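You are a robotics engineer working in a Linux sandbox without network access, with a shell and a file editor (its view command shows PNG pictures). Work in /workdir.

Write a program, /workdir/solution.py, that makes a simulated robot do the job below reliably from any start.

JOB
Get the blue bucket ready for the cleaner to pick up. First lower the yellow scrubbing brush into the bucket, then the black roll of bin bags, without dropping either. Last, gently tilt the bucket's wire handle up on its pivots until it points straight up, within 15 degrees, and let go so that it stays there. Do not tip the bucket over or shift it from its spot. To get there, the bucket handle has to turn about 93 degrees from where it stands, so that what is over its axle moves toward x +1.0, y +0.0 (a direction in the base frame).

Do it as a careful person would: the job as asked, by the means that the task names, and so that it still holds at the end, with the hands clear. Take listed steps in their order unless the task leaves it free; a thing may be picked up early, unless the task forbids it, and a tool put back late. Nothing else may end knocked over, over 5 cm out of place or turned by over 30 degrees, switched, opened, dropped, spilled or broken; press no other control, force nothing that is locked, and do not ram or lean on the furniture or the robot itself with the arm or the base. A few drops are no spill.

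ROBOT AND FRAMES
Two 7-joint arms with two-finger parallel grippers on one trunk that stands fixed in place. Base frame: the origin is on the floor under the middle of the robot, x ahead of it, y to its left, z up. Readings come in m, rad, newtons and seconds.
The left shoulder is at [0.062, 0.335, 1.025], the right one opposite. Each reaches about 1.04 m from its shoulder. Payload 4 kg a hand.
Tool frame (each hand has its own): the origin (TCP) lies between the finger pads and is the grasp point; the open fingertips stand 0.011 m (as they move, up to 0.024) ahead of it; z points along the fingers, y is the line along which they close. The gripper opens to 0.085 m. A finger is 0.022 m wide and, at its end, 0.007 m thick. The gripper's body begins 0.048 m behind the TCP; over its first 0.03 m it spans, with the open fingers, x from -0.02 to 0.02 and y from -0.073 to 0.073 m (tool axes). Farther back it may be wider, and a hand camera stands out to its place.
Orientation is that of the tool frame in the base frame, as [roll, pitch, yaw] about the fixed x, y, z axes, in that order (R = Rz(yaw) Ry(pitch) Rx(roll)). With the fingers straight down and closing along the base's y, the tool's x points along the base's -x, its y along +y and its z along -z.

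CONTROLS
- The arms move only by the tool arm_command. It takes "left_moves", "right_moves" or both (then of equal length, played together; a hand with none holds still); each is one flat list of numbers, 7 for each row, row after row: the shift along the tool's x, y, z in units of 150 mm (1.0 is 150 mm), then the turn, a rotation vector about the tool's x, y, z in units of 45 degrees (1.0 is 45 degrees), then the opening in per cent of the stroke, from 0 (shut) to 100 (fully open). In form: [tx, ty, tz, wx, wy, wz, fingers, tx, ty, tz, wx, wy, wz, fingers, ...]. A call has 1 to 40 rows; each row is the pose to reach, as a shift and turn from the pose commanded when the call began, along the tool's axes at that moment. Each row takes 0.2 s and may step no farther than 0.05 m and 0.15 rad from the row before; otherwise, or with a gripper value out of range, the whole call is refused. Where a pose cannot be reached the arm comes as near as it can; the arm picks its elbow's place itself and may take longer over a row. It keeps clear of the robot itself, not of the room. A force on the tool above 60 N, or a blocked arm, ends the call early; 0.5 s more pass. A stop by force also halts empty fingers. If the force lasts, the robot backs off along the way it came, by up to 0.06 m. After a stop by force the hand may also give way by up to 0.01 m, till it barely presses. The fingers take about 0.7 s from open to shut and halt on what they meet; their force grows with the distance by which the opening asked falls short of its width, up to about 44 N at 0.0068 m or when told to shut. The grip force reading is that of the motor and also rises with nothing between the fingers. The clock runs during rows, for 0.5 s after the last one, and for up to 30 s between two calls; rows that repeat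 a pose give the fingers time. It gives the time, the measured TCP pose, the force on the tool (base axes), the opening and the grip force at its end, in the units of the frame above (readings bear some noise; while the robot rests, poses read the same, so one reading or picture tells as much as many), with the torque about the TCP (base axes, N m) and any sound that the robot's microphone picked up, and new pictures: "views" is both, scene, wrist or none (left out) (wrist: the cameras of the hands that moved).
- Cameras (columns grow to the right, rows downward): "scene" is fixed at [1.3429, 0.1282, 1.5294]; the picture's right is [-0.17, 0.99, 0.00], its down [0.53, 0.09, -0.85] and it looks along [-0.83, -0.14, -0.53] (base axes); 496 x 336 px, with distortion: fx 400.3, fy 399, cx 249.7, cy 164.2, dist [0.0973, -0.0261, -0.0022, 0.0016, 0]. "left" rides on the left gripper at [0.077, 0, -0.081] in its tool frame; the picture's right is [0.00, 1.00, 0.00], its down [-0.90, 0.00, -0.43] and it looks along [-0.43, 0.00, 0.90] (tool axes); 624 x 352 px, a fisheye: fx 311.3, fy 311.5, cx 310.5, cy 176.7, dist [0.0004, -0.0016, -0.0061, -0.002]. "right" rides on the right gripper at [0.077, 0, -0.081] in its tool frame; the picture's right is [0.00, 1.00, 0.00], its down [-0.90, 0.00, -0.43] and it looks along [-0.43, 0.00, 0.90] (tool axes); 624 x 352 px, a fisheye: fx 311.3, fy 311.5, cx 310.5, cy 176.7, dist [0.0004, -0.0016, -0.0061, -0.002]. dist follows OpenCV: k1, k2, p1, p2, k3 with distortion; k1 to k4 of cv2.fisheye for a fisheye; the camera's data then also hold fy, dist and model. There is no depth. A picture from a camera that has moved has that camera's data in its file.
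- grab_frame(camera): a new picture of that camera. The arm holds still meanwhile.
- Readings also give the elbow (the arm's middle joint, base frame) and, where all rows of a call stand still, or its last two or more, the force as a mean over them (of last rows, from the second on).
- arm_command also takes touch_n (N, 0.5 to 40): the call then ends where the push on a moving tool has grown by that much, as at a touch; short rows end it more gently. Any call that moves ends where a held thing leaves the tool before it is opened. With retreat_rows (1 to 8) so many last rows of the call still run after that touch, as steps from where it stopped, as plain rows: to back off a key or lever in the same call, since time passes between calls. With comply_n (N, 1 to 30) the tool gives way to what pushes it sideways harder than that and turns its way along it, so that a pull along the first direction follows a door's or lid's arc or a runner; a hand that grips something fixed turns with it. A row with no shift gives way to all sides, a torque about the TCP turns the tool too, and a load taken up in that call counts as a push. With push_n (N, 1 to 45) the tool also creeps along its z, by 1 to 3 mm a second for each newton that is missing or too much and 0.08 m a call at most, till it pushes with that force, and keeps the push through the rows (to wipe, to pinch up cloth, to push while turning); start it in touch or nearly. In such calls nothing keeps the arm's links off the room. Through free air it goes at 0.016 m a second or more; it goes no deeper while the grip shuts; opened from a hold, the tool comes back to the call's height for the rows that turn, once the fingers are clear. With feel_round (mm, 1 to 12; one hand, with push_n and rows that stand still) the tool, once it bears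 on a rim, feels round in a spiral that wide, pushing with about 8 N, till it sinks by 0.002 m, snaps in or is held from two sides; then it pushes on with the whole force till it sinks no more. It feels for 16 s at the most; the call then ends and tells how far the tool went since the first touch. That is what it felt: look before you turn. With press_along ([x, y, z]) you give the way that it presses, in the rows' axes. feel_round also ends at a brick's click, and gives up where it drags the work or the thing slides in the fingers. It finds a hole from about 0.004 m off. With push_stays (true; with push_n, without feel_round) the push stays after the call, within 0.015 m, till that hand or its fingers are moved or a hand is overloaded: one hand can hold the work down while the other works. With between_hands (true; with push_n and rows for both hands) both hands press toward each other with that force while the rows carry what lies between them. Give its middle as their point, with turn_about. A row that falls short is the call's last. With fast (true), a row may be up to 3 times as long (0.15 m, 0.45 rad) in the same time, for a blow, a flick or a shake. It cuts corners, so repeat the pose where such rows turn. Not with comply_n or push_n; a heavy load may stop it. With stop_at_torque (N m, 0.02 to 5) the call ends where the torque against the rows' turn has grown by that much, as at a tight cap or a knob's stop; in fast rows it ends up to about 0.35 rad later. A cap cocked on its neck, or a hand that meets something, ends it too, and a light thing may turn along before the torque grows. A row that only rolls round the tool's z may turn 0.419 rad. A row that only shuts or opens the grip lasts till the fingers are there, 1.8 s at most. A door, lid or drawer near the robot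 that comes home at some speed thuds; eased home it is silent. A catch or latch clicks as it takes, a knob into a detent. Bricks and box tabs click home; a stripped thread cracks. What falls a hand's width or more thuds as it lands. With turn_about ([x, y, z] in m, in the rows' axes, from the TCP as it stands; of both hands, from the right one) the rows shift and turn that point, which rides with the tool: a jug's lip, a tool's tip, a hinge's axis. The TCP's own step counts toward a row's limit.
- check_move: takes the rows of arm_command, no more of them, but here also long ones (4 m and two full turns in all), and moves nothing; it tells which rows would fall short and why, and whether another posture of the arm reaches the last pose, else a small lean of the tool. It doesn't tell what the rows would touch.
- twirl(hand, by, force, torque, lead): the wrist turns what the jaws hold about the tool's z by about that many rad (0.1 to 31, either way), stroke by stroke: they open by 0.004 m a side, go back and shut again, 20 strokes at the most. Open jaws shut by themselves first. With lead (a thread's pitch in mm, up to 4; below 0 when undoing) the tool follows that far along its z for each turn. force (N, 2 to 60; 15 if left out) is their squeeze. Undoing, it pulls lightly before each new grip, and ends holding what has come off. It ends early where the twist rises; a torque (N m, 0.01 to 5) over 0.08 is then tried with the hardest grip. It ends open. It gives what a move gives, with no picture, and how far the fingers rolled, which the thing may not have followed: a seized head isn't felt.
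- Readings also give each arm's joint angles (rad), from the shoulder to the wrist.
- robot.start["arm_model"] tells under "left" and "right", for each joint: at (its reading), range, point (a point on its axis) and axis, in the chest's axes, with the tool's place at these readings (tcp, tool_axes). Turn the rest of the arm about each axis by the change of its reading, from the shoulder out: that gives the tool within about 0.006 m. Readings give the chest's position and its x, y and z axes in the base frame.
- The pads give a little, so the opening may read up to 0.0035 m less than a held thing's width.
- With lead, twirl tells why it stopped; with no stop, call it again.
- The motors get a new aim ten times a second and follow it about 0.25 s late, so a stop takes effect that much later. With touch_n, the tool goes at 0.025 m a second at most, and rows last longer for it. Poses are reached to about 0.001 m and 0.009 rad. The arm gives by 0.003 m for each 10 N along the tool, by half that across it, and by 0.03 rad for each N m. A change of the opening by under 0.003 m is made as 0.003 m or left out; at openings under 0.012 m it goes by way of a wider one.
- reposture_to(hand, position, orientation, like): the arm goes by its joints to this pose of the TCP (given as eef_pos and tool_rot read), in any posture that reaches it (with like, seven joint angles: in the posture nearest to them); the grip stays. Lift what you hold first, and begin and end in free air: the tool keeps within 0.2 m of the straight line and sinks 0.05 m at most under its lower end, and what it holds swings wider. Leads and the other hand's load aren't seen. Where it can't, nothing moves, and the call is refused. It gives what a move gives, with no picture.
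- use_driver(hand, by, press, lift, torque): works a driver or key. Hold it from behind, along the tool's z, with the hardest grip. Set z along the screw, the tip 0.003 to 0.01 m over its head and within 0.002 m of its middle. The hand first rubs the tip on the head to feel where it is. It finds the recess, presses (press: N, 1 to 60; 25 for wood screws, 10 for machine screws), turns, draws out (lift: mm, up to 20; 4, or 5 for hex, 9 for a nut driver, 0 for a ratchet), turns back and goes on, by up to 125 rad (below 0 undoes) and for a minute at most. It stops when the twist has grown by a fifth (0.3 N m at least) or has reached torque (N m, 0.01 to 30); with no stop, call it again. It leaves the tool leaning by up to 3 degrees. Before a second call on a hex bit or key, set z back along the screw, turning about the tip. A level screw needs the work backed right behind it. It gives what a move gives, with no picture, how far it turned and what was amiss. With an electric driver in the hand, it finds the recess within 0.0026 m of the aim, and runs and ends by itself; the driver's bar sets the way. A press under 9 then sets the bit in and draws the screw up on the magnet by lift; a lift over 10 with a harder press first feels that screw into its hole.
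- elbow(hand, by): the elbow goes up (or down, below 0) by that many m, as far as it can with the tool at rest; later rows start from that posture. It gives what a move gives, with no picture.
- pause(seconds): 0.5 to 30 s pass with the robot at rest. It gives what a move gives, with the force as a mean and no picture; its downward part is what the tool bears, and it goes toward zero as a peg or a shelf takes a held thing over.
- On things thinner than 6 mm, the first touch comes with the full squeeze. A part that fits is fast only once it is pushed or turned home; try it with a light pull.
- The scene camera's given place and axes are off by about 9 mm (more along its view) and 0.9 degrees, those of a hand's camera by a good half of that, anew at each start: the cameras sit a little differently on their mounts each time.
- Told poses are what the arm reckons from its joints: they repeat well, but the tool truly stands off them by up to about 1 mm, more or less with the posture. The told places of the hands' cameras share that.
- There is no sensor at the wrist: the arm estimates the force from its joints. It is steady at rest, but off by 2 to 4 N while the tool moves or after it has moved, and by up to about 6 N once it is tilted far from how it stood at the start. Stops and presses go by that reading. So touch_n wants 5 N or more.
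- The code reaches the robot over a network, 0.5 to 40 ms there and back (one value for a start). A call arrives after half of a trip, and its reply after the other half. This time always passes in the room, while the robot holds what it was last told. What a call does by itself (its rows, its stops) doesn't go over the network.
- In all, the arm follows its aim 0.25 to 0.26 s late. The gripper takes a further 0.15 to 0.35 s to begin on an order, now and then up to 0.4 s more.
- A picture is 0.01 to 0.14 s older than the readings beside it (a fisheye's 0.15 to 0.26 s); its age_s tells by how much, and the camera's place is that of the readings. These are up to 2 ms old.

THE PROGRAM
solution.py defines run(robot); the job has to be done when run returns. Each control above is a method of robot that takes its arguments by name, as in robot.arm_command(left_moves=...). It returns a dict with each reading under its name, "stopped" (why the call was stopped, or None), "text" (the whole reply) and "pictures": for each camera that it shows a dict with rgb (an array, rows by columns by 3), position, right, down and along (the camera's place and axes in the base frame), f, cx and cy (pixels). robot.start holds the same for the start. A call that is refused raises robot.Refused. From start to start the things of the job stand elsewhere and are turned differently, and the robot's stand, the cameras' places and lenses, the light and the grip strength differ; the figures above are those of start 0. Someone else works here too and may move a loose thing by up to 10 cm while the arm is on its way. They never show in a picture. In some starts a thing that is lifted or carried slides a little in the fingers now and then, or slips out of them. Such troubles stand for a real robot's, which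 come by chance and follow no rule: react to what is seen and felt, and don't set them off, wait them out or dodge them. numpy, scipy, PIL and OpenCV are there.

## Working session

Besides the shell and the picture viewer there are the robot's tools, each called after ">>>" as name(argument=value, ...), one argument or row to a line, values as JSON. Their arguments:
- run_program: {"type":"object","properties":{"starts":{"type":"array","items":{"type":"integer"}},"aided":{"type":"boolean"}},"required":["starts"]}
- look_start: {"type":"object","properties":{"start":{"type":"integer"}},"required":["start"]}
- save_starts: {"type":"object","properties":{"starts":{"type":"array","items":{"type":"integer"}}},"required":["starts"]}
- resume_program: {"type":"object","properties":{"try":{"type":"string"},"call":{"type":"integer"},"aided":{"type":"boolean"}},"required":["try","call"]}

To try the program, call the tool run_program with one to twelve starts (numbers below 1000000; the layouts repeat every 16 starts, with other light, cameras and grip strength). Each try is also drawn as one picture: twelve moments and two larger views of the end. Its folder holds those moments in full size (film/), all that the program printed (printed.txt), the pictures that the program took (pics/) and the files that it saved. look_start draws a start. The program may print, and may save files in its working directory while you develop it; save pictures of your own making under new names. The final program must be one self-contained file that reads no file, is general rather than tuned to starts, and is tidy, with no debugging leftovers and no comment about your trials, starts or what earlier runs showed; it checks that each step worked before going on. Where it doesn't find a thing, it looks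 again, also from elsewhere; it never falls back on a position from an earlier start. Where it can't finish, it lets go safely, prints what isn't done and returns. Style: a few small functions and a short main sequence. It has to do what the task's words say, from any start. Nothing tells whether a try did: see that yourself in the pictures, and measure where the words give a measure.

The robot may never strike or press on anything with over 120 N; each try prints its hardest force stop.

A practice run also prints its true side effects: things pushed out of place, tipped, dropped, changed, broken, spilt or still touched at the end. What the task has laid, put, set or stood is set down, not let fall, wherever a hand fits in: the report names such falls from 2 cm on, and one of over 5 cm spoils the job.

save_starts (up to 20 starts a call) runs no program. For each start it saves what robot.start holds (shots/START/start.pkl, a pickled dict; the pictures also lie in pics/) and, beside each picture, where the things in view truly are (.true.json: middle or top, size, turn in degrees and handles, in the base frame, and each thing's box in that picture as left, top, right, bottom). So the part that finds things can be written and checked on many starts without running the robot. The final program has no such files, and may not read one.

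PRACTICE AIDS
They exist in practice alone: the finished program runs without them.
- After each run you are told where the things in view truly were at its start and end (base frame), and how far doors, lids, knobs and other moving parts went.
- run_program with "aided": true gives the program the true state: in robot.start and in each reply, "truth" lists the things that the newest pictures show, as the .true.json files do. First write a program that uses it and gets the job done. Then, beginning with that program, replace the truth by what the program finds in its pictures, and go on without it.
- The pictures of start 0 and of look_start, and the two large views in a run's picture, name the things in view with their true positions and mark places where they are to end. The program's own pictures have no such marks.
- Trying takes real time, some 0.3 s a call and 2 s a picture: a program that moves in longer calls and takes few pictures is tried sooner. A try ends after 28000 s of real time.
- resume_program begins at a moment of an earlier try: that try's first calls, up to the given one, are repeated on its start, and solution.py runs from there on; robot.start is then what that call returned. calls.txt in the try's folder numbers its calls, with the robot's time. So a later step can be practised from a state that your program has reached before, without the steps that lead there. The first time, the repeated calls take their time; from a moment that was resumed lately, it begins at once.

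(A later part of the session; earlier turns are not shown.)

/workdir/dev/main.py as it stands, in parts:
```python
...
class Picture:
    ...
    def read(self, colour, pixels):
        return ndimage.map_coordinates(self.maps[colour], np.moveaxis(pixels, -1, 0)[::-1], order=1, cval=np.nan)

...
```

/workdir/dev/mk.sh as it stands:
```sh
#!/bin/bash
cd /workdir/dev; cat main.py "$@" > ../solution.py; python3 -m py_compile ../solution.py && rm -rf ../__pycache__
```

>>> run_program(
  starts=[89,91,92,95,87,93,90,94],
  aided=true,
)

```text
start 89: the program ran to its end; ended at 350 s after 167 calls; force stops 0; side effects: none; picture: runs/016_start89/film.png
truly, at the start (base frame, m): scrubbing brush middle [0.751, 0.401, 0.762], turned 52.0 degrees; bucket middle [0.759, -0.037, 0.852], turned 179.0 degrees; banded roll of bin bags middle [0.802, -0.504, 0.815], turned -81.0 degrees; bucket handle middle [0.762, 0.096, 0.958], turned to 93.0 degrees (shut 93.0, open -93.0)
truly, at the end (base frame, m): scrubbing brush middle [0.743, -0.052, 0.766], turned -49.0 degrees; bucket middle [0.759, -0.037, 0.852], turned 179.0 degrees; banded roll of bin bags middle [0.801, 0.0, 0.819], turned -40.0 degrees; bucket handle middle [0.759, -0.04, 1.098], turned to -1.1 degrees (shut 93.0, open -93.0)
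truly, parts that move: bucket handle turns from 93 (shut) to -93 (open) degrees: 93 at the start, -1.1 to 93 on the way, -1.1 at the end; print button slides from 0 (shut) to 3 (open) mm: -0 at the start, -0 to -0 on the way, -0 at the end; stamp drawer slides from 0 (shut) to 380 (open) mm: 0 at the start, 0 to 0 on the way, 0 at the end; label drawer slides from 0 (shut) to 380 (open) mm: 0 at the start, 0 to 0 on the way, 0 at the end; start button slides from 0 (shut) to 3 (open) mm: -0 at the start, -0 to -0 on the way, -0 at the end; punnet drawer slides from 0 (shut) to 380 (open) mm: 0 at the start, 0 to 0 on the way, 0 at the end; emergency stop slides from 0 (shut) to 7 (open) mm: 0 at the start, 0 to 0 on the way, 0 at the end; tare key slides from 0 (shut) to 2 (open) mm: -0 at the start, -0 to -0 on the way, -0 at the end
inject 9 a
Done: brush and roll are in the bucket, and its handle stands upright.

start 91: the program ran to its end; ended at 320 s after 165 calls; force stops 0; side effects: none; picture: runs/016_start91/film.png
truly, at the start (base frame, m): scrubbing brush middle [0.737, 0.45, 0.762], turned 51.0 degrees; bucket middle [0.7, 0.03, 0.852], turned 174.0 degrees; banded roll of bin bags middle [0.767, -0.335, 0.815], turned -107.0 degrees; bucket handle middle [0.713, 0.162, 0.958], turned to 93.0 degrees (shut 93.0, open -93.0)
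truly, at the end (base frame, m): scrubbing brush middle [0.685, 0.015, 0.766], turned -45.0 degrees; bucket middle [0.7, 0.03, 0.852], turned 174.0 degrees; banded roll of bin bags middle [0.736, 0.073, 0.819], turned -75.0 degrees; bucket handle middle [0.7, 0.027, 1.098], turned to -1.2 degrees (shut 93.0, open -93.0)
truly, parts that move: bucket handle turns from 93 (shut) to -93 (open) degrees: 93 at the start, -1.2 to 93 on the way, -1.2 at the end; print button slides from 0 (shut) to 3 (open) mm: -0 at the start, -0 to -0 on the way, -0 at the end; stamp drawer slides from 0 (shut) to 380 (open) mm: 0 at the start, 0 to 0 on the way, 0 at the end; label drawer slides from 0 (shut) to 380 (open) mm: 0 at the start, 0 to 0 on the way, 0 at the end; start button slides from 0 (shut) to 3 (open) mm: -0 at the start, -0 to -0 on the way, -0 at the end; stop button slides from 0 (shut) to 3 (open) mm: -0 at the start, -0 to -0 on the way, -0 at the end; punnet drawer slides from 0 (shut) to 380 (open) mm: 0 at the start, 0 to 0 on the way, 0 at the end; tare key slides from 0 (shut) to 2 (open) mm: -0 at the start, -0 to -0 on the way, -0 at the end
inject 11 a
Done: brush and roll are in the bucket, and its handle stands upright.

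start 92: the program ran to its end; ended at 382 s after 198 calls; force stops 0; side effects: none; picture: runs/016_start92/film.png
truly, at the start (base frame, m): scrubbing brush middle [0.617, 0.28, 0.762], turned -27.0 degrees; bucket middle [0.627, -0.149, 0.852], turned 0.0 degrees; banded roll of bin bags middle [0.692, -0.381, 0.815], turned -178.0 degrees; bucket handle middle [0.626, -0.282, 0.958], turned to 93.0 degrees (shut 93.0, open -93.0)
truly, at the end (base frame, m): scrubbing brush middle [0.614, -0.16, 0.766], turned -56.0 degrees; bucket middle [0.627, -0.149, 0.852], turned 0.0 degrees; banded roll of bin bags middle [0.672, -0.118, 0.819], turned 176.0 degrees; bucket handle middle [0.627, -0.148, 1.098], turned to -0.4 degrees (shut 93.0, open -93.0)
truly, parts that move: bucket handle turns from 93 (shut) to -93 (open) degrees: 93 at the start, -0.4 to 93 on the way, -0.4 at the end; stamp drawer slides from 0 (shut) to 380 (open) mm: 0 at the start, 0 to 0 on the way, 0 at the end; label drawer slides from 0 (shut) to 380 (open) mm: 0 at the start, 0 to 0 on the way, 0 at the end; punnet drawer slides from 0 (shut) to 380 (open) mm: 0 at the start, 0 to 0 on the way, 0 at the end; tare key slides from 0 (shut) to 2 (open) mm: -0 at the start, -0 to -0 on the way, -0 at the end; scale power key slides from 0 (shut) to 2 (open) mm: -0 at the start, -0 to -0 on the way, -0 at the end; emergency stop slides from 0 (shut) to 7 (open) mm: 0 at the start, 0 to 0 on the way, 0 at the end
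inject 12 True
inject 12 False
Done: brush and roll are in the bucket, and its handle stands upright.

start 95: the program ran to its end; ended at 349 s after 171 calls; force stops 0; side effects: none; picture: runs/016_start95/film.png
truly, at the start (base frame, m): scrubbing brush middle [0.741, 0.452, 0.762], turned -28.0 degrees; bucket middle [0.77, 0.0, 0.852], turned -90.0 degrees; banded roll of bin bags middle [0.643, -0.427, 0.815], turned 158.0 degrees; bucket handle middle [0.637, 0.0, 0.958], turned to 93.0 degrees (shut 93.0, open -93.0)
truly, at the end (base frame, m): scrubbing brush middle [0.757, -0.014, 0.766], turned -45.0 degrees; bucket middle [0.77, 0.0, 0.852], turned -90.0 degrees; banded roll of bin bags middle [0.81, 0.041, 0.819], turned -162.0 degrees; bucket handle middle [0.773, 0.0, 1.098], turned to -1.1 degrees (shut 93.0, open -93.0)
truly, parts that move: bucket handle turns from 93 (shut) to -93 (open) degrees: 93 at the start, -1.1 to 93 on the way, -1.1 at the end; print button slides from 0 (shut) to 3 (open) mm: -0 at the start, -0 to -0 on the way, -0 at the end; stamp drawer slides from 0 (shut) to 380 (open) mm: 0 at the start, 0 to 0 on the way, 0 at the end; label drawer slides from 0 (shut) to 380 (open) mm: 0 at the start, 0 to 0 on the way, 0 at the end; emergency stop slides from 0 (shut) to 7 (open) mm: 0 at the start, 0 to 0 on the way, 0 at the end; punnet drawer slides from 0 (shut) to 380 (open) mm: 0 at the start, 0 to 0 on the way, 0 at the end; inspection light switch turns from 0 (shut) to 90 (open) degrees: 0 at the start, 0 to 0 on the way, 0 at the end; tare key slides from 0 (shut) to 2 (open) mm: -0 at the start, -0 to -0 on the way, -0 at the end
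inject 15 a
Done: brush and roll are in the bucket, and its handle stands upright.

start 87: the program ran to its end; ended at 289 s after 138 calls; force stops 0; side effects: none; picture: runs/016_start87/film.png
truly, at the start (base frame, m): scrubbing brush middle [0.683, 0.221, 0.762], turned 94.0 degrees; bucket middle [0.67, -0.05, 0.852], turned -90.0 degrees; banded roll of bin bags middle [0.739, -0.49, 0.815], turned -67.0 degrees; bucket handle middle [0.537, -0.05, 0.958], turned to 93.0 degrees (shut 93.0, open -93.0)
truly, at the end (base frame, m): scrubbing brush middle [0.678, -0.056, 0.766], turned 136.0 degrees; bucket middle [0.67, -0.05, 0.852], turned -90.0 degrees; banded roll of bin bags middle [0.718, -0.006, 0.819], turned -27.0 degrees; bucket handle middle [0.672, -0.05, 1.098], turned to -0.7 degrees (shut 93.0, open -93.0)
truly, parts that move: bucket handle turns from 93 (shut) to -93 (open) degrees: 93 at the start, -0.7 to 93 on the way, -0.7 at the end; stamp drawer slides from 0 (shut) to 380 (open) mm: 0 at the start, 0 to 0 on the way, 0 at the end; jog button slides from 0 (shut) to 3 (open) mm: -0 at the start, -0 to -0 on the way, -0 at the end; stop button slides from 0 (shut) to 3 (open) mm: -0 at the start, -0 to -0 on the way, -0 at the end; count reset button slides from 0 (shut) to 3 (open) mm: -0 at the start, -0 to -0 on the way, -0 at the end; start button slides from 0 (shut) to 3 (open) mm: -0 at the start, -0 to -0 on the way, -0 at the end; inspection light switch turns from 0 (shut) to 90 (open) degrees: 0 at the start, 0 to 0 on the way, 0 at the end; label drawer slides from 0 (shut) to 380 (open) mm: 0 at the start, 0 to 0 on the way, 0 at the end
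Done: brush and roll are in the bucket, and its handle stands upright.

start 93: the program ran to its end; ended at 265 s after 129 calls; force stops 0; side effects: none; picture: runs/016_start93/film.png
truly, at the start (base frame, m): scrubbing brush middle [0.735, 0.211, 0.762], turned -53.0 degrees; bucket middle [0.74, -0.083, 0.852], turned -90.0 degrees; banded roll of bin bags middle [0.728, -0.465, 0.815], turned 140.0 degrees; bucket handle middle [0.607, -0.084, 0.958], turned to 93.0 degrees (shut 93.0, open -93.0)
truly, at the end (base frame, m): scrubbing brush middle [0.73, -0.094, 0.766], turned -49.0 degrees; bucket middle [0.74, -0.083, 0.852], turned -90.0 degrees; banded roll of bin bags middle [0.783, -0.044, 0.819], turned 176.0 degrees; bucket handle middle [0.74, -0.083, 1.098], turned to -0.0 degrees (shut 93.0, open -93.0)
truly, parts that move: bucket handle turns from 93 (shut) to -93 (open) degrees: 93 at the start, -0 to 93 on the way, -0 at the end; stamp drawer slides from 0 (shut) to 380 (open) mm: 0 at the start, 0 to 0 on the way, 0 at the end; punnet drawer slides from 0 (shut) to 380 (open) mm: 0 at the start, 0 to 0 on the way, 0 at the end; tare key slides from 0 (shut) to 2 (open) mm: -0 at the start, -0 to -0 on the way, -0 at the end; scale power key slides from 0 (shut) to 2 (open) mm: -0 at the start, -0 to -0 on the way, -0 at the end; cloth drawer slides from 0 (shut) to 380 (open) mm: 0 at the start, 0 to 0 on the way, 0 at the end; emergency stop slides from 0 (shut) to 7 (open) mm: 0 at the start, 0 to 0 on the way, 0 at the end; inspection light switch turns from 0 (shut) to 90 (open) degrees: 0 at the start, 0 to 0 on the way, 0 at the end
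Done: brush and roll are in the bucket, and its handle stands upright.

start 90: the program ran to its end; ended at 234 s after 110 calls; force stops 0; side effects: none; picture: runs/016_start90/film.png
truly, at the start (base frame, m): scrubbing brush middle [0.759, 0.483, 0.762], turned 73.0 degrees; bucket middle [0.72, 0.0, 0.852], turned -90.0 degrees; banded roll of bin bags middle [0.724, -0.404, 0.815], turned 5.0 degrees; bucket handle middle [0.587, 0.0, 0.958], turned to 93.0 degrees (shut 93.0, open -93.0)
truly, at the end (base frame, m): scrubbing brush middle [0.703, -0.015, 0.766], turned -48.0 degrees; bucket middle [0.72, 0.0, 0.852], turned -90.0 degrees; banded roll of bin bags middle [0.759, 0.042, 0.819], turned 42.0 degrees; bucket handle middle [0.722, 0.0, 1.098], turned to -0.7 degrees (shut 93.0, open -93.0)
truly, parts that move: bucket handle turns from 93 (shut) to -93 (open) degrees: 93 at the start, -0.7 to 93 on the way, -0.7 at the end; print button slides from 0 (shut) to 3 (open) mm: -0 at the start, -0 to -0 on the way, -0 at the end; label drawer slides from 0 (shut) to 380 (open) mm: 0 at the start, 0 to 0 on the way, 0 at the end; start button slides from 0 (shut) to 3 (open) mm: -0 at the start, -0 to -0 on the way, -0 at the end; stop button slides from 0 (shut) to 3 (open) mm: -0 at the start, -0 to -0 on the way, -0 at the end; printer lid turns from 0 (shut) to 100 (open) degrees: -0 at the start, -0 to -0 on the way, -0 at the end; emergency stop slides from 0 (shut) to 7 (open) mm: 0 at the start, 0 to 0 on the way, 0 at the end; punnet drawer slides from 0 (shut) to 380 (open) mm: 0 at the start, 0 to 0 on the way, 0 at the end
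inject 10 a
Done: brush and roll are in the bucket, and its handle stands upright.

start 94: the program ran to its end; ended at 282 s after 132 calls; force stops 0; side effects: none; picture: runs/016_start94/film.png
truly, at the start (base frame, m): scrubbing brush middle [0.625, 0.355, 0.762], turned 147.0 degrees; bucket middle [0.695, 0.081, 0.852], turned -85.0 degrees; banded roll of bin bags middle [0.746, -0.305, 0.815], turned 131.0 degrees; bucket handle middle [0.563, 0.068, 0.958], turned to 93.0 degrees (shut 93.0, open -93.0)
truly, at the end (base frame, m): scrubbing brush middle [0.686, 0.066, 0.766], turned 141.0 degrees; bucket middle [0.695, 0.081, 0.852], turned -85.0 degrees; banded roll of bin bags middle [0.733, 0.127, 0.819], turned 166.0 degrees; bucket handle middle [0.696, 0.081, 1.098], turned to -0.2 degrees (shut 93.0, open -93.0)
truly, parts that move: bucket handle turns from 93 (shut) to -93 (open) degrees: 93 at the start, -0.2 to 93 on the way, -0.2 at the end; stamp drawer slides from 0 (shut) to 380 (open) mm: 0 at the start, 0 to 0 on the way, 0 at the end; punnet drawer slides from 0 (shut) to 380 (open) mm: 0 at the start, 0 to 0 on the way, 0 at the end; tare key slides from 0 (shut) to 2 (open) mm: -0 at the start, -0 to -0 on the way, -0 at the end; scale power key slides from 0 (shut) to 2 (open) mm: -0 at the start, -0 to -0 on the way, -0 at the end; inspection light switch turns from 0 (shut) to 90 (open) degrees: 0 at the start, 0 to 0 on the way, 0 at the end; emergency stop slides from 0 (shut) to 7 (open) mm: 0 at the start, 0 to 0 on the way, 0 at the end; count reset button slides from 0 (shut) to 3 (open) mm: -0 at the start, -0 to -0 on the way, -0 at the end
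inject 14 a
Done: brush and roll are in the bucket, and its handle stands upright.
```

```bash
cd /workdir/runs; for s in 89 91 92 95; do echo == $s; grep -E "INJECT|   handle|survey (True|False)|NOT-OK" 016_start$s/log.txt | cut -c1-110 | sed -n '3,$p'; done; cd ../dev; python3 -m pyflakes main.py 2>&1 | head; python3 - <<'E'
import re
s=open('/workdir/dev/main.py').read()
names=set(re.findall(r'def (\w+)',s))|set(re.findall(r'\b[A-Z][A-Z_]{2,}\b',s))
print([n for n in names if len(re.findall(r'\b'+n+r'\b',s))<2])
E
```

```text
== 89
l set_down:brush t 124.1 n 15 p [ 0.742 -0.048  0.805] err [0 0 7] op 0.0259 F [-0.4, 1.7, 1.7] q [0.4, 1.2, -
r set_down:roll  t 182.3 n 16 p [0.803 0.001 0.886] err [1 0 8] op 0.0516 F [1.1, 2.6, -1.0] q [0.4, 1.0, -0.0
   handle 94.0 true 93.0
   INJECT 9 a
   handle None true 93.0
   survey True [ 0.76  -0.037  0.72 ] yaw -89 err [ 1.3 -0.4 -0.1] true yaw 179.0 tilt 0 [-6.351  0.673  5.022
   survey True [ 0.759 -0.038  0.722] yaw -91 err [ 0.1 -0.7  1.7] true yaw 179.0 tilt 0 [-1.19   1.672 -1.894
   handle 94.0 true 93.0
   handle 94.0 true 93.0
   handle 0.0 true -1.1
== 91
l set_down:brush t 120.4 n 15 p [0.682 0.018 0.805] err [ 1 -1  8] op 0.0261 F [0.2, 0.7, 0.2] q [0.2, 1.0, -0
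r set_down:roll  t 185.6 n 15 p [0.736 0.072 0.885] err [-1  0  8] op 0.0521 F [0.5, -0.5, 1.1] q [0.5, 0.9, -
   INJECT 11 a
   survey True [0.699 0.03  0.718] yaw -95 err [-1.1 -0.4 -1.6] true yaw 174.0 tilt 0 [  4.02    5.454  -5.512
   survey True [0.699 0.03  0.721] yaw -95 err [-0.6 -0.1  1.4] true yaw 174.0 tilt 0 [-0.158  1.727  6.612 -3
   handle None true 93.0
   handle 93.0 true 93.0
   handle -1.0 true -1.2
== 92
l set_down:brush t 121.6 n 15 p [ 0.611 -0.155  0.805] err [0 0 8] op 0.0256 F [-1.2, 0.9, 0.2] q [0.5, 1.1, -
r set_down:roll  t 179.9 n 15 p [ 0.674 -0.118  0.885] err [0 1 8] op 0.0516 F [-0.7, -0.8, -0.5] q [0.3, 0.7,
   handle 93.0 true 93.0
   INJECT 12 True
   survey True [ 0.628 -0.149  0.718] yaw 90 err [ 0.5 -0.1 -1.9] true yaw 0.0 tilt 0 [ 2.557 -0.962  0.499 -1
   survey True [ 0.628 -0.15   0.721] yaw 90 err [ 0.7 -0.5  1. ] true yaw 0.0 tilt 0 [ 1.736 -2.934 14.926 -7
   handle 96.0 true 93.0
   handle 93.0 true 93.0
   handle 0.0 true -0.4
   INJECT 12 False
   survey True [ 0.628 -0.149  0.718] yaw 90 err [ 0.6  0.3 -2. ] true yaw 0.0 tilt 0 [ 2.977 -1.271  0.55  -2
   survey True [ 0.628 -0.15   0.721] yaw 89 err [ 0.5 -0.6  1.4] true yaw 0.0 tilt 0 [  2.294  -4.063  14.465
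   handle 0.0 true -0.4
== 95
l set_down:brush t 137.4 n 16 p [ 0.752 -0.011  0.805] err [1 0 8] op 0.0256 F [0.2, 1.1, -1.2] q [0.3, 1.1, -
r set_down:roll  t 202.6 n 15 p [0.81  0.041 0.885] err [0 0 8] op 0.0516 F [-1.7, 1.1, 0.0] q [0.4, 1.1, -0.2
   INJECT 15 a
   handle None true 93.0
   survey True [ 0.768 -0.002  0.719] yaw 1 err [-1.9 -1.7 -0.9] true yaw -90.0 tilt 0 [ 1.536  3.616  6.606  
   survey True [ 0.769 -0.     0.721] yaw -0 err [-0.6 -0.3  1.2] true yaw -90.0 tilt 0 [ 2.139  3.46   1.181 
   handle 94.0 true 93.0
   handle 93.0 true 93.0
   handle -1.0 true -1.1
python3.13: No module named pyflakes
['run', 'TCP']
```

```bash
cd /workdir/dev; cp main.py main_017.py; ./mk.sh; cmp main.py ../solution.py && wc -l ../solution.py; grep -n "open(\|truth\|pickle" ../solution.py
```

```text
871 ../solution.py
```

>>> run_program(
  starts=[125,112,113,114,115,116,117,118,119,120,121,122],
)

```text
start 125: the program ran to its end; ended at 229 s after 107 calls; force stops 0; side effects: none; picture: runs/017_start125/film.png
truly, at the start (base frame, m): scrubbing brush middle [0.735, 0.211, 0.762], turned -53.0 degrees; bucket middle [0.74, -0.083, 0.852], turned -90.0 degrees; banded roll of bin bags middle [0.728, -0.465, 0.815], turned 140.0 degrees; bucket handle middle [0.607, -0.084, 0.958], turned to 93.0 degrees (shut 93.0, open -93.0)
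truly, at the end (base frame, m): scrubbing brush middle [0.732, -0.094, 0.766], turned -49.0 degrees; bucket middle [0.74, -0.083, 0.852], turned -90.0 degrees; banded roll of bin bags middle [0.783, -0.048, 0.819], turned 176.0 degrees; bucket handle middle [0.742, -0.083, 1.098], turned to -0.8 degrees (shut 93.0, open -93.0)
truly, parts that move: bucket handle turns from 93 (shut) to -93 (open) degrees: 93 at the start, -0.8 to 93 on the way, -0.8 at the end; stamp drawer slides from 0 (shut) to 380 (open) mm: 0 at the start, 0 to 0 on the way, 0 at the end; punnet drawer slides from 0 (shut) to 380 (open) mm: 0 at the start, 0 to 0 on the way, 0 at the end; tare key slides from 0 (shut) to 2 (open) mm: -0 at the start, -0 to -0 on the way, -0 at the end; scale power key slides from 0 (shut) to 2 (open) mm: -0 at the start, -0 to -0 on the way, -0 at the end; cloth drawer slides from 0 (shut) to 380 (open) mm: 0 at the start, 0 to 0 on the way, 0 at the end; emergency stop slides from 0 (shut) to 7 (open) mm: 0 at the start, 0 to 0 on the way, 0 at the end; inspection light switch turns from 0 (shut) to 90 (open) degrees: 0 at the start, 0 to 0 on the way, 0 at the end
Done: brush and roll are in the bucket, and its handle stands upright.

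start 112: the program ran to its end; ended at 221 s after 105 calls; force stops 0; side effects: none; picture: runs/017_start112/film.png
truly, at the start (base frame, m): scrubbing brush middle [0.633, 0.334, 0.762], turned 141.0 degrees; bucket middle [0.72, 0.0, 0.852], turned -90.0 degrees; banded roll of bin bags middle [0.744, -0.293, 0.815], turned 52.0 degrees; bucket handle middle [0.587, 0.0, 0.958], turned to 93.0 degrees (shut 93.0, open -93.0)
truly, at the end (base frame, m): scrubbing brush middle [0.708, -0.014, 0.766], turned 137.0 degrees; bucket middle [0.72, 0.0, 0.852], turned -90.0 degrees; banded roll of bin bags middle [0.76, 0.041, 0.819], turned 79.0 degrees; bucket handle middle [0.721, 0.0, 1.098], turned to -0.3 degrees (shut 93.0, open -93.0)
truly, parts that move: bucket handle turns from 93 (shut) to -93 (open) degrees: 93 at the start, -0.3 to 93 on the way, -0.3 at the end; stamp drawer slides from 0 (shut) to 380 (open) mm: 0 at the start, 0 to 0 on the way, 0 at the end; label drawer slides from 0 (shut) to 380 (open) mm: 0 at the start, 0 to 0 on the way, 0 at the end; emergency stop slides from 0 (shut) to 7 (open) mm: 0 at the start, 0 to 0 on the way, 0 at the end; punnet drawer slides from 0 (shut) to 380 (open) mm: 0 at the start, 0 to 0 on the way, 0 at the end; inspection light switch turns from 0 (shut) to 90 (open) degrees: 0 at the start, 0 to 0 on the way, 0 at the end; tare key slides from 0 (shut) to 2 (open) mm: -0 at the start, -0 to -0 on the way, -0 at the end; scale power key slides from 0 (shut) to 2 (open) mm: -0 at the start, -0 to -0 on the way, -0 at the end
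Done: brush and roll are in the bucket, and its handle stands upright.

start 113: the program ran to its end; ended at 229 s after 107 calls; force stops 0; side effects: none; picture: runs/017_start113/film.png
truly, at the start (base frame, m): scrubbing brush middle [0.603, 0.409, 0.762], turned -3.0 degrees; bucket middle [0.67, -0.05, 0.852], turned -90.0 degrees; banded roll of bin bags middle [0.69, -0.495, 0.815], turned 46.0 degrees; bucket handle middle [0.537, -0.05, 0.958], turned to 93.0 degrees (shut 93.0, open -93.0)
truly, at the end (base frame, m): scrubbing brush middle [0.657, -0.061, 0.766], turned -49.0 degrees; bucket middle [0.67, -0.05, 0.852], turned -90.0 degrees; banded roll of bin bags middle [0.712, -0.014, 0.819], turned 88.0 degrees; bucket handle middle [0.671, -0.05, 1.098], turned to -0.2 degrees (shut 93.0, open -93.0)
truly, parts that move: bucket handle turns from 93 (shut) to -93 (open) degrees: 93 at the start, -0.2 to 93 on the way, -0.2 at the end; stamp drawer slides from 0 (shut) to 380 (open) mm: 0 at the start, 0 to 0 on the way, 0 at the end; label drawer slides from 0 (shut) to 380 (open) mm: 0 at the start, 0 to 0 on the way, 0 at the end; print button slides from 0 (shut) to 3 (open) mm: -0 at the start, -0 to -0 on the way, -0 at the end; emergency stop slides from 0 (shut) to 7 (open) mm: 0 at the start, 0 to 0 on the way, 0 at the end; punnet drawer slides from 0 (shut) to 380 (open) mm: 0 at the start, 0 to 0 on the way, 0 at the end; inspection light switch turns from 0 (shut) to 90 (open) degrees: 0 at the start, 0 to 0 on the way, 0 at the end; tare key slides from 0 (shut) to 2 (open) mm: -0 at the start, -0 to -0 on the way, -0 at the end
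Done: brush and roll are in the bucket, and its handle stands upright.

start 114: the program ran to its end; ended at 258 s after 121 calls; force stops 0; side effects: none; picture: runs/017_start114/film.png
truly, at the start (base frame, m): scrubbing brush middle [0.638, 0.387, 0.762], turned -128.0 degrees; bucket middle [0.623, -0.015, 0.852], turned 179.0 degrees; banded roll of bin bags middle [0.642, -0.448, 0.815], turned 34.0 degrees; bucket handle middle [0.625, 0.118, 0.958], turned to 93.0 degrees (shut 93.0, open -93.0)
truly, at the end (base frame, m): scrubbing brush middle [0.609, -0.031, 0.766], turned 132.0 degrees; bucket middle [0.623, -0.015, 0.852], turned 179.0 degrees; banded roll of bin bags middle [0.664, 0.022, 0.819], turned 74.0 degrees; bucket handle middle [0.623, -0.016, 1.098], turned to -0.3 degrees (shut 93.0, open -93.0)
truly, parts that move: bucket handle turns from 93 (shut) to -93 (open) degrees: 93 at the start, -0.3 to 93 on the way, -0.3 at the end; stamp drawer slides from 0 (shut) to 380 (open) mm: 0 at the start, 0 to 0 on the way, 0 at the end; label drawer slides from 0 (shut) to 380 (open) mm: 0 at the start, 0 to 0 on the way, 0 at the end; print button slides from 0 (shut) to 3 (open) mm: -0 at the start, -0 to -0 on the way, -0 at the end; punnet drawer slides from 0 (shut) to 380 (open) mm: 0 at the start, 0 to 0 on the way, 0 at the end; tare key slides from 0 (shut) to 2 (open) mm: -0 at the start, -0 to -0 on the way, -0 at the end; scale power key slides from 0 (shut) to 2 (open) mm: -0 at the start, -0 to -0 on the way, -0 at the end; inspection light switch turns from 0 (shut) to 90 (open) degrees: 0 at the start, 0 to 0 on the way, 0 at the end
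Done: brush and roll are in the bucket, and its handle stands upright.

start 115: the program ran to its end; ended at 229 s after 107 calls; force stops 0; side effects: none; picture: runs/017_start115/film.png
truly, at the start (base frame, m): scrubbing brush middle [0.731, 0.413, 0.762], turned -168.0 degrees; bucket middle [0.72, 0.05, 0.852], turned -90.0 degrees; banded roll of bin bags middle [0.689, -0.154, 0.815], turned -3.0 degrees; bucket handle middle [0.587, 0.05, 0.958], turned to 93.0 degrees (shut 93.0, open -93.0)
truly, at the end (base frame, m): scrubbing brush middle [0.712, 0.033, 0.766], turned 139.0 degrees; bucket middle [0.72, 0.05, 0.852], turned -90.0 degrees; banded roll of bin bags middle [0.756, 0.095, 0.819], turned -4.0 degrees; bucket handle middle [0.723, 0.05, 1.098], turned to -1.4 degrees (shut 93.0, open -93.0)
truly, parts that move: bucket handle turns from 93 (shut) to -93 (open) degrees: 93 at the start, -1.4 to 93 on the way, -1.4 at the end; stamp drawer slides from 0 (shut) to 380 (open) mm: 0 at the start, 0 to 0 on the way, 0 at the end; print button slides from 0 (shut) to 3 (open) mm: -0 at the start, -0 to -0 on the way, -0 at the end; stop button slides from 0 (shut) to 3 (open) mm: -0 at the start, -0 to -0 on the way, -0 at the end; start button slides from 0 (shut) to 3 (open) mm: -0 at the start, -0 to -0 on the way, -0 at the end; label drawer slides from 0 (shut) to 380 (open) mm: 0 at the start, 0 to 0 on the way, 0 at the end; jog button slides from 0 (shut) to 3 (open) mm: -0 at the start, -0 to -0 on the way, -0 at the end; emergency stop slides from 0 (shut) to 7 (open) mm: 0 at the start, 0 to 0 on the way, 0 at the end
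Done: brush and roll are in the bucket, and its handle stands upright.

start 116: the program ran to its end; ended at 223 s after 105 calls; force stops 0; side effects: none; picture: runs/017_start116/film.png
truly, at the start (base frame, m): scrubbing brush middle [0.786, 0.458, 0.762], turned -90.0 degrees; bucket middle [0.672, 0.026, 0.852], turned 8.0 degrees; banded roll of bin bags middle [0.638, -0.346, 0.815], turned -110.0 degrees; bucket handle middle [0.691, -0.106, 0.958], turned to 93.0 degrees (shut 93.0, open -93.0)
truly, at the end (base frame, m): scrubbing brush middle [0.688, 0.03, 0.766], turned -39.0 degrees; bucket middle [0.672, 0.026, 0.852], turned 8.0 degrees; banded roll of bin bags middle [0.709, 0.085, 0.819], turned -76.0 degrees; bucket handle middle [0.672, 0.027, 1.098], turned to -0.4 degrees (shut 93.0, open -93.0)
truly, parts that move: bucket handle turns from 93 (shut) to -93 (open) degrees: 93 at the start, -0.4 to 93 on the way, -0.4 at the end; print button slides from 0 (shut) to 3 (open) mm: -0 at the start, -0 to -0 on the way, -0 at the end; start button slides from 0 (shut) to 3 (open) mm: -0 at the start, -0 to -0 on the way, -0 at the end; label drawer slides from 0 (shut) to 380 (open) mm: 0 at the start, 0 to 0 on the way, 0 at the end; stop button slides from 0 (shut) to 3 (open) mm: -0 at the start, -0 to -0 on the way, -0 at the end; printer lid turns from 0 (shut) to 100 (open) degrees: -0 at the start, -0 to -0 on the way, -0 at the end; jog button slides from 0 (shut) to 3 (open) mm: -0 at the start, -0 to -0 on the way, -0 at the end; punnet drawer slides from 0 (shut) to 380 (open) mm: 0 at the start, 0 to 0 on the way, 0 at the end
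Done: brush and roll are in the bucket, and its handle stands upright.

start 117: the program ran to its end; ended at 222 s after 107 calls; force stops 0; side effects: none; picture: runs/017_start117/film.png
truly, at the start (base frame, m): scrubbing brush middle [0.627, 0.343, 0.762], turned 12.0 degrees; bucket middle [0.681, 0.035, 0.852], turned -172.0 degrees; banded roll of bin bags middle [0.783, -0.242, 0.815], turned 149.0 degrees; bucket handle middle [0.663, 0.166, 0.958], turned to 93.0 degrees (shut 93.0, open -93.0)
truly, at the end (base frame, m): scrubbing brush middle [0.666, 0.021, 0.766], turned -42.0 degrees; bucket middle [0.681, 0.035, 0.852], turned -172.0 degrees; banded roll of bin bags middle [0.719, 0.076, 0.819], turned 175.0 degrees; bucket handle middle [0.681, 0.033, 1.098], turned to -0.8 degrees (shut 93.0, open -93.0)
truly, parts that move: bucket handle turns from 93 (shut) to -93 (open) degrees: 93 at the start, -0.8 to 93 on the way, -0.8 at the end; stamp drawer slides from 0 (shut) to 380 (open) mm: 0 at the start, 0 to 0 on the way, 0 at the end; label drawer slides from 0 (shut) to 380 (open) mm: 0 at the start, 0 to 0 on the way, 0 at the end; punnet drawer slides from 0 (shut) to 380 (open) mm: 0 at the start, 0 to 0 on the way, 0 at the end; tare key slides from 0 (shut) to 2 (open) mm: -0 at the start, -0 to -0 on the way, -0 at the end; scale power key slides from 0 (shut) to 2 (open) mm: -0 at the start, -0 to -0 on the way, -0 at the end; emergency stop slides from 0 (shut) to 7 (open) mm: 0 at the start, 0 to 0 on the way, 0 at the end; inspection light switch turns from 0 (shut) to 90 (open) degrees: 0 at the start, 0 to 0 on the way, 0 at the end
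Done: brush and roll are in the bucket, and its handle stands upright.

start 118: the program ran to its end; ended at 236 s after 112 calls; force stops 0; side effects: none; picture: runs/017_start118/film.png
truly, at the start (base frame, m): scrubbing brush middle [0.615, 0.291, 0.762], turned -162.0 degrees; bucket middle [0.67, 0.05, 0.852], turned -90.0 degrees; banded roll of bin bags middle [0.709, -0.448, 0.815], turned 176.0 degrees; bucket handle middle [0.537, 0.05, 0.958], turned to 93.0 degrees (shut 93.0, open -93.0)
truly, at the end (base frame, m): scrubbing brush middle [0.662, 0.036, 0.766], turned 139.0 degrees; bucket middle [0.67, 0.05, 0.852], turned -90.0 degrees; banded roll of bin bags middle [0.707, 0.09, 0.819], turned -140.0 degrees; bucket handle middle [0.671, 0.05, 1.098], turned to -0.4 degrees (shut 93.0, open -93.0)
truly, parts that move: bucket handle turns from 93 (shut) to -93 (open) degrees: 93 at the start, -0.4 to 93 on the way, -0.4 at the end; stamp drawer slides from 0 (shut) to 380 (open) mm: 0 at the start, 0 to 0 on the way, 0 at the end; emergency stop slides from 0 (shut) to 7 (open) mm: 0 at the start, 0 to 0 on the way, 0 at the end; punnet drawer slides from 0 (shut) to 380 (open) mm: 0 at the start, 0 to 0 on the way, 0 at the end; inspection light switch turns from 0 (shut) to 90 (open) degrees: 0 at the start, 0 to 0 on the way, 0 at the end; tare key slides from 0 (shut) to 2 (open) mm: -0 at the start, -0 to -0 on the way, -0 at the end; scale power key slides from 0 (shut) to 2 (open) mm: -0 at the start, -0 to -0 on the way, -0 at the end; cloth drawer slides from 0 (shut) to 380 (open) mm: 0 at the start, 0 to 0 on the way, 0 at the end
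Done: brush and roll are in the bucket, and its handle stands upright.

start 119: the program ran to its end; ended at 232 s after 107 calls; force stops 0; side effects: none; picture: runs/017_start119/film.png
truly, at the start (base frame, m): scrubbing brush middle [0.683, 0.221, 0.762], turned 94.0 degrees; bucket middle [0.67, -0.05, 0.852], turned -90.0 degrees; banded roll of bin bags middle [0.739, -0.49, 0.815], turned -67.0 degrees; bucket handle middle [0.537, -0.05, 0.958], turned to 93.0 degrees (shut 93.0, open -93.0)
truly, at the end (base frame, m): scrubbing brush middle [0.677, -0.058, 0.766], turned 136.0 degrees; bucket middle [0.67, -0.05, 0.852], turned -90.0 degrees; banded roll of bin bags middle [0.715, -0.005, 0.819], turned -27.0 degrees; bucket handle middle [0.671, -0.05, 1.098], turned to -0.3 degrees (shut 93.0, open -93.0)
truly, parts that move: bucket handle turns from 93 (shut) to -93 (open) degrees: 93 at the start, -0.3 to 93 on the way, -0.3 at the end; stamp drawer slides from 0 (shut) to 380 (open) mm: 0 at the start, 0 to 0 on the way, 0 at the end; jog button slides from 0 (shut) to 3 (open) mm: -0 at the start, -0 to -0 on the way, -0 at the end; stop button slides from 0 (shut) to 3 (open) mm: -0 at the start, -0 to -0 on the way, -0 at the end; count reset button slides from 0 (shut) to 3 (open) mm: -0 at the start, -0 to -0 on the way, -0 at the end; start button slides from 0 (shut) to 3 (open) mm: -0 at the start, -0 to -0 on the way, -0 at the end; inspection light switch turns from 0 (shut) to 90 (open) degrees: 0 at the start, 0 to 0 on the way, 0 at the end; emergency stop slides from 0 (shut) to 7 (open) mm: 0 at the start, 0 to 0 on the way, 0 at the end
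Done: brush and roll are in the bucket, and its handle stands upright.

start 120: the program ran to its end; ended at 245 s after 116 calls; force stops 0; side effects: none; picture: runs/017_start120/film.png
truly, at the start (base frame, m): scrubbing brush middle [0.623, 0.442, 0.762], turned 69.0 degrees; bucket middle [0.67, 0.0, 0.852], turned -90.0 degrees; banded roll of bin bags middle [0.559, -0.435, 0.815], turned -150.0 degrees; bucket handle middle [0.537, 0.0, 0.958], turned to 93.0 degrees (shut 93.0, open -93.0)
truly, at the end (base frame, m): scrubbing brush middle [0.654, -0.016, 0.766], turned -48.0 degrees; bucket middle [0.67, 0.0, 0.852], turned -90.0 degrees; banded roll of bin bags middle [0.712, 0.041, 0.819], turned -108.0 degrees; bucket handle middle [0.671, 0.0, 1.098], turned to -0.3 degrees (shut 93.0, open -93.0)
truly, parts that move: bucket handle turns from 93 (shut) to -93 (open) degrees: 93 at the start, -0.3 to 93 on the way, -0.3 at the end; stamp drawer slides from 0 (shut) to 380 (open) mm: 0 at the start, 0 to 0 on the way, 0 at the end; label drawer slides from 0 (shut) to 380 (open) mm: 0 at the start, 0 to 0 on the way, 0 at the end; print button slides from 0 (shut) to 3 (open) mm: -0 at the start, -0 to -0 on the way, -0 at the end; start button slides from 0 (shut) to 3 (open) mm: -0 at the start, -0 to -0 on the way, -0 at the end; stop button slides from 0 (shut) to 3 (open) mm: -0 at the start, -0 to -0 on the way, -0 at the end; jog button slides from 0 (shut) to 3 (open) mm: -0 at the start, -0 to -0 on the way, -0 at the end; printer lid turns from 0 (shut) to 100 (open) degrees: -0 at the start, -0 to -0 on the way, -0 at the end
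Done: brush and roll are in the bucket, and its handle stands upright.

start 121: the program ran to its end; ended at 286 s after 142 calls; force stops 0; side effects: none; picture: runs/017_start121/film.png
truly, at the start (base frame, m): scrubbing brush middle [0.751, 0.401, 0.762], turned 52.0 degrees; bucket middle [0.759, -0.037, 0.852], turned 179.0 degrees; banded roll of bin bags middle [0.802, -0.504, 0.815], turned -81.0 degrees; bucket handle middle [0.762, 0.096, 0.958], turned to 93.0 degrees (shut 93.0, open -93.0)
truly, at the end (base frame, m): scrubbing brush middle [0.745, -0.051, 0.766], turned -49.0 degrees; bucket middle [0.759, -0.037, 0.852], turned 179.0 degrees; banded roll of bin bags middle [0.8, -0.003, 0.819], turned -40.0 degrees; bucket handle middle [0.759, -0.037, 1.098], turned to -0.1 degrees (shut 93.0, open -93.0)
truly, parts that move: bucket handle turns from 93 (shut) to -93 (open) degrees: 93 at the start, -0.1 to 93 on the way, -0.1 at the end; print button slides from 0 (shut) to 3 (open) mm: -0 at the start, -0 to -0 on the way, -0 at the end; stamp drawer slides from 0 (shut) to 380 (open) mm: 0 at the start, 0 to 0 on the way, 0 at the end; label drawer slides from 0 (shut) to 380 (open) mm: 0 at the start, 0 to 0 on the way, 0 at the end; start button slides from 0 (shut) to 3 (open) mm: -0 at the start, -0 to -0 on the way, -0 at the end; punnet drawer slides from 0 (shut) to 380 (open) mm: 0 at the start, 0 to 0 on the way, 0 at the end; emergency stop slides from 0 (shut) to 7 (open) mm: 0 at the start, 0 to 0 on the way, 0 at the end; scale power key slides from 0 (shut) to 2 (open) mm: -0 at the start, -0 to -0 on the way, -0 at the end
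Done: brush and roll are in the bucket, and its handle stands upright.

start 122: the program ran to its end; ended at 234 s after 107 calls; force stops 0; side effects: none; picture: runs/017_start122/film.png
truly, at the start (base frame, m): scrubbing brush middle [0.759, 0.483, 0.762], turned 73.0 degrees; bucket middle [0.72, 0.0, 0.852], turned -90.0 degrees; banded roll of bin bags middle [0.724, -0.404, 0.815], turned 5.0 degrees; bucket handle middle [0.587, 0.0, 0.958], turned to 93.0 degrees (shut 93.0, open -93.0)
truly, at the end (base frame, m): scrubbing brush middle [0.704, -0.016, 0.766], turned -48.0 degrees; bucket middle [0.72, 0.0, 0.852], turned -90.0 degrees; banded roll of bin bags middle [0.761, 0.043, 0.819], turned 43.0 degrees; bucket handle middle [0.721, 0.0, 1.098], turned to -0.3 degrees (shut 93.0, open -93.0)
truly, parts that move: bucket handle turns from 93 (shut) to -93 (open) degrees: 93 at the start, -0.3 to 93 on the way, -0.3 at the end; print button slides from 0 (shut) to 3 (open) mm: -0 at the start, -0 to -0 on the way, -0 at the end; label drawer slides from 0 (shut) to 380 (open) mm: 0 at the start, 0 to 0 on the way, 0 at the end; start button slides from 0 (shut) to 3 (open) mm: -0 at the start, -0 to -0 on the way, -0 at the end; stop button slides from 0 (shut) to 3 (open) mm: -0 at the start, -0 to -0 on the way, -0 at the end; printer lid turns from 0 (shut) to 100 (open) degrees: -0 at the start, -0 to -0 on the way, -0 at the end; emergency stop slides from 0 (shut) to 7 (open) mm: 0 at the start, 0 to 0 on the way, 0 at the end; punnet drawer slides from 0 (shut) to 380 (open) mm: 0 at the start, 0 to 0 on the way, 0 at the end
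Done: brush and roll are in the bucket, and its handle stands upright.
```

View /workdir/runs/017_start121/film.png

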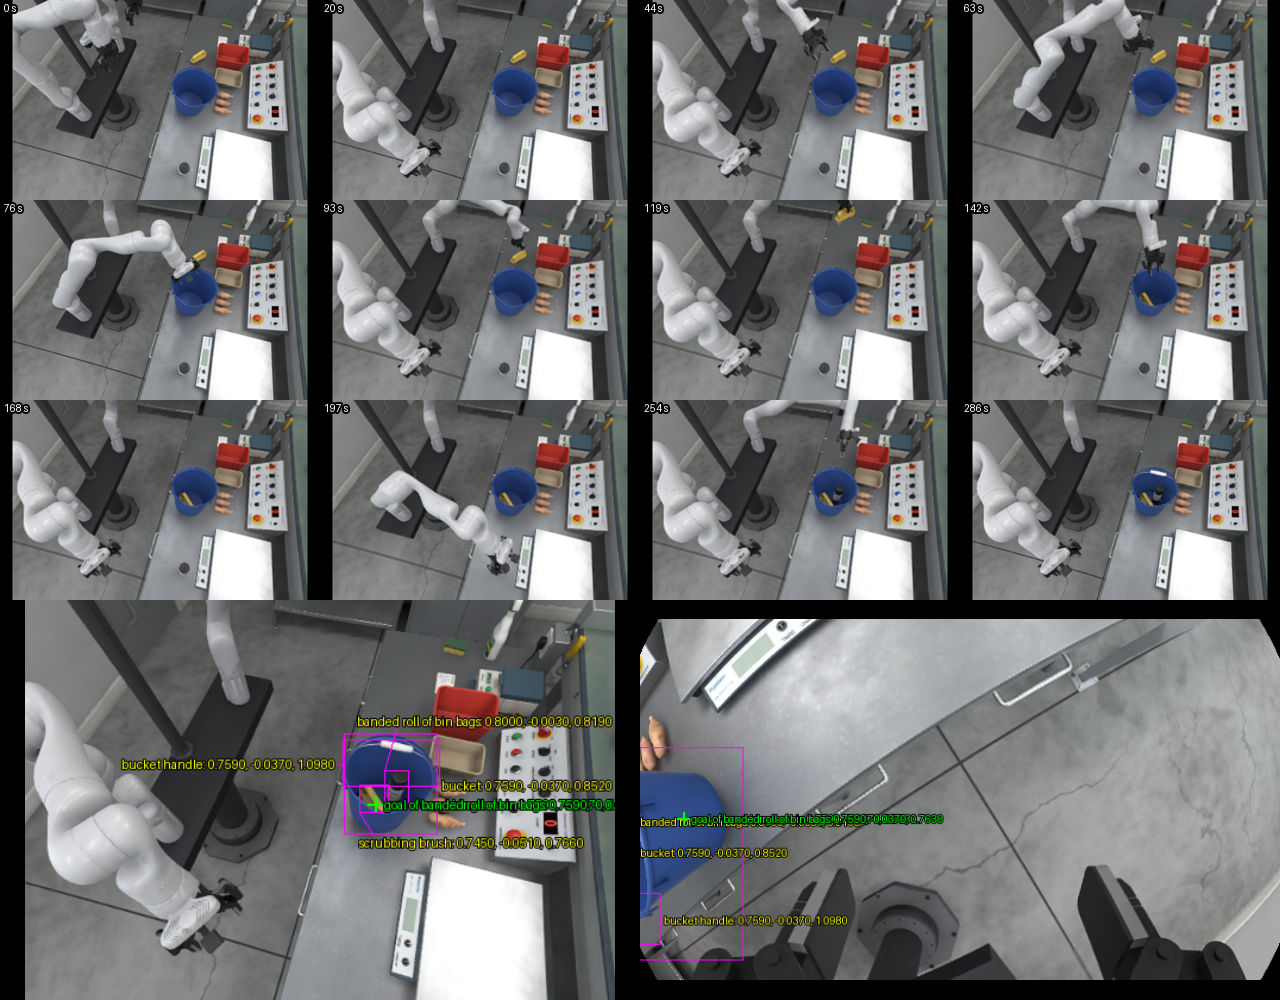

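```bash
cd /workdir/runs; ls 017_start121; sed -n '40,100p' 017_start121/calls.txt | cut -c1-90 | awk 'NR%1==0' | head -64
```

```text
calls.txt
film
film.png
pics
printed.txt
solution.py
40 84.1 s arm_command
41 85.1 s pause
42 85.1 s grab_frame
43 87.6 s arm_command
44 91.0 s arm_command
45 92.9 s arm_command
46 93.9 s pause
47 93.9 s grab_frame
48 97.6 s arm_command
49 98.6 s pause
50 98.6 s grab_frame
51 100.4 s arm_command
52 102.3 s arm_command
53 105.8 s arm_command
54 107.7 s arm_command
55 108.7 s pause
56 108.7 s grab_frame
57 112.4 s arm_command
58 113.4 s pause
59 113.4 s grab_frame
60 115.4 s arm_command
61 118.9 s arm_command
62 125.6 s arm_command
63 126.6 s pause
64 126.6 s grab_frame
65 129.4 s arm_command
66 133.5 s arm_command
67 136.9 s arm_command
68 138.8 s arm_command
69 142.4 s arm_command
70 143.9 s arm_command
71 145.2 s arm_command
72 147.8 s arm_command
73 148.8 s pause
74 148.8 s grab_frame
75 149.1 s grab_frame
76 156.7 s arm_command
77 157.7 s pause
78 157.7 s grab_frame
79 161.1 s arm_command
80 162.1 s pause
81 162.1 s grab_frame
82 164.2 s arm_command
83 165.2 s pause
84 165.2 s grab_frame
85 167.6 s arm_command
86 168.6 s pause
87 168.6 s grab_frame
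88 170.8 s arm_command
89 171.8 s pause
90 171.8 s grab_frame
91 174.4 s arm_command
92 175.4 s pause
93 175.4 s grab_frame
94 177.5 s arm_command
95 178.5 s pause
96 178.5 s grab_frame
97 181.8 s arm_command
98 184.4 s reposture_to
99 187.1 s arm_command
100 188.1 s pause
```

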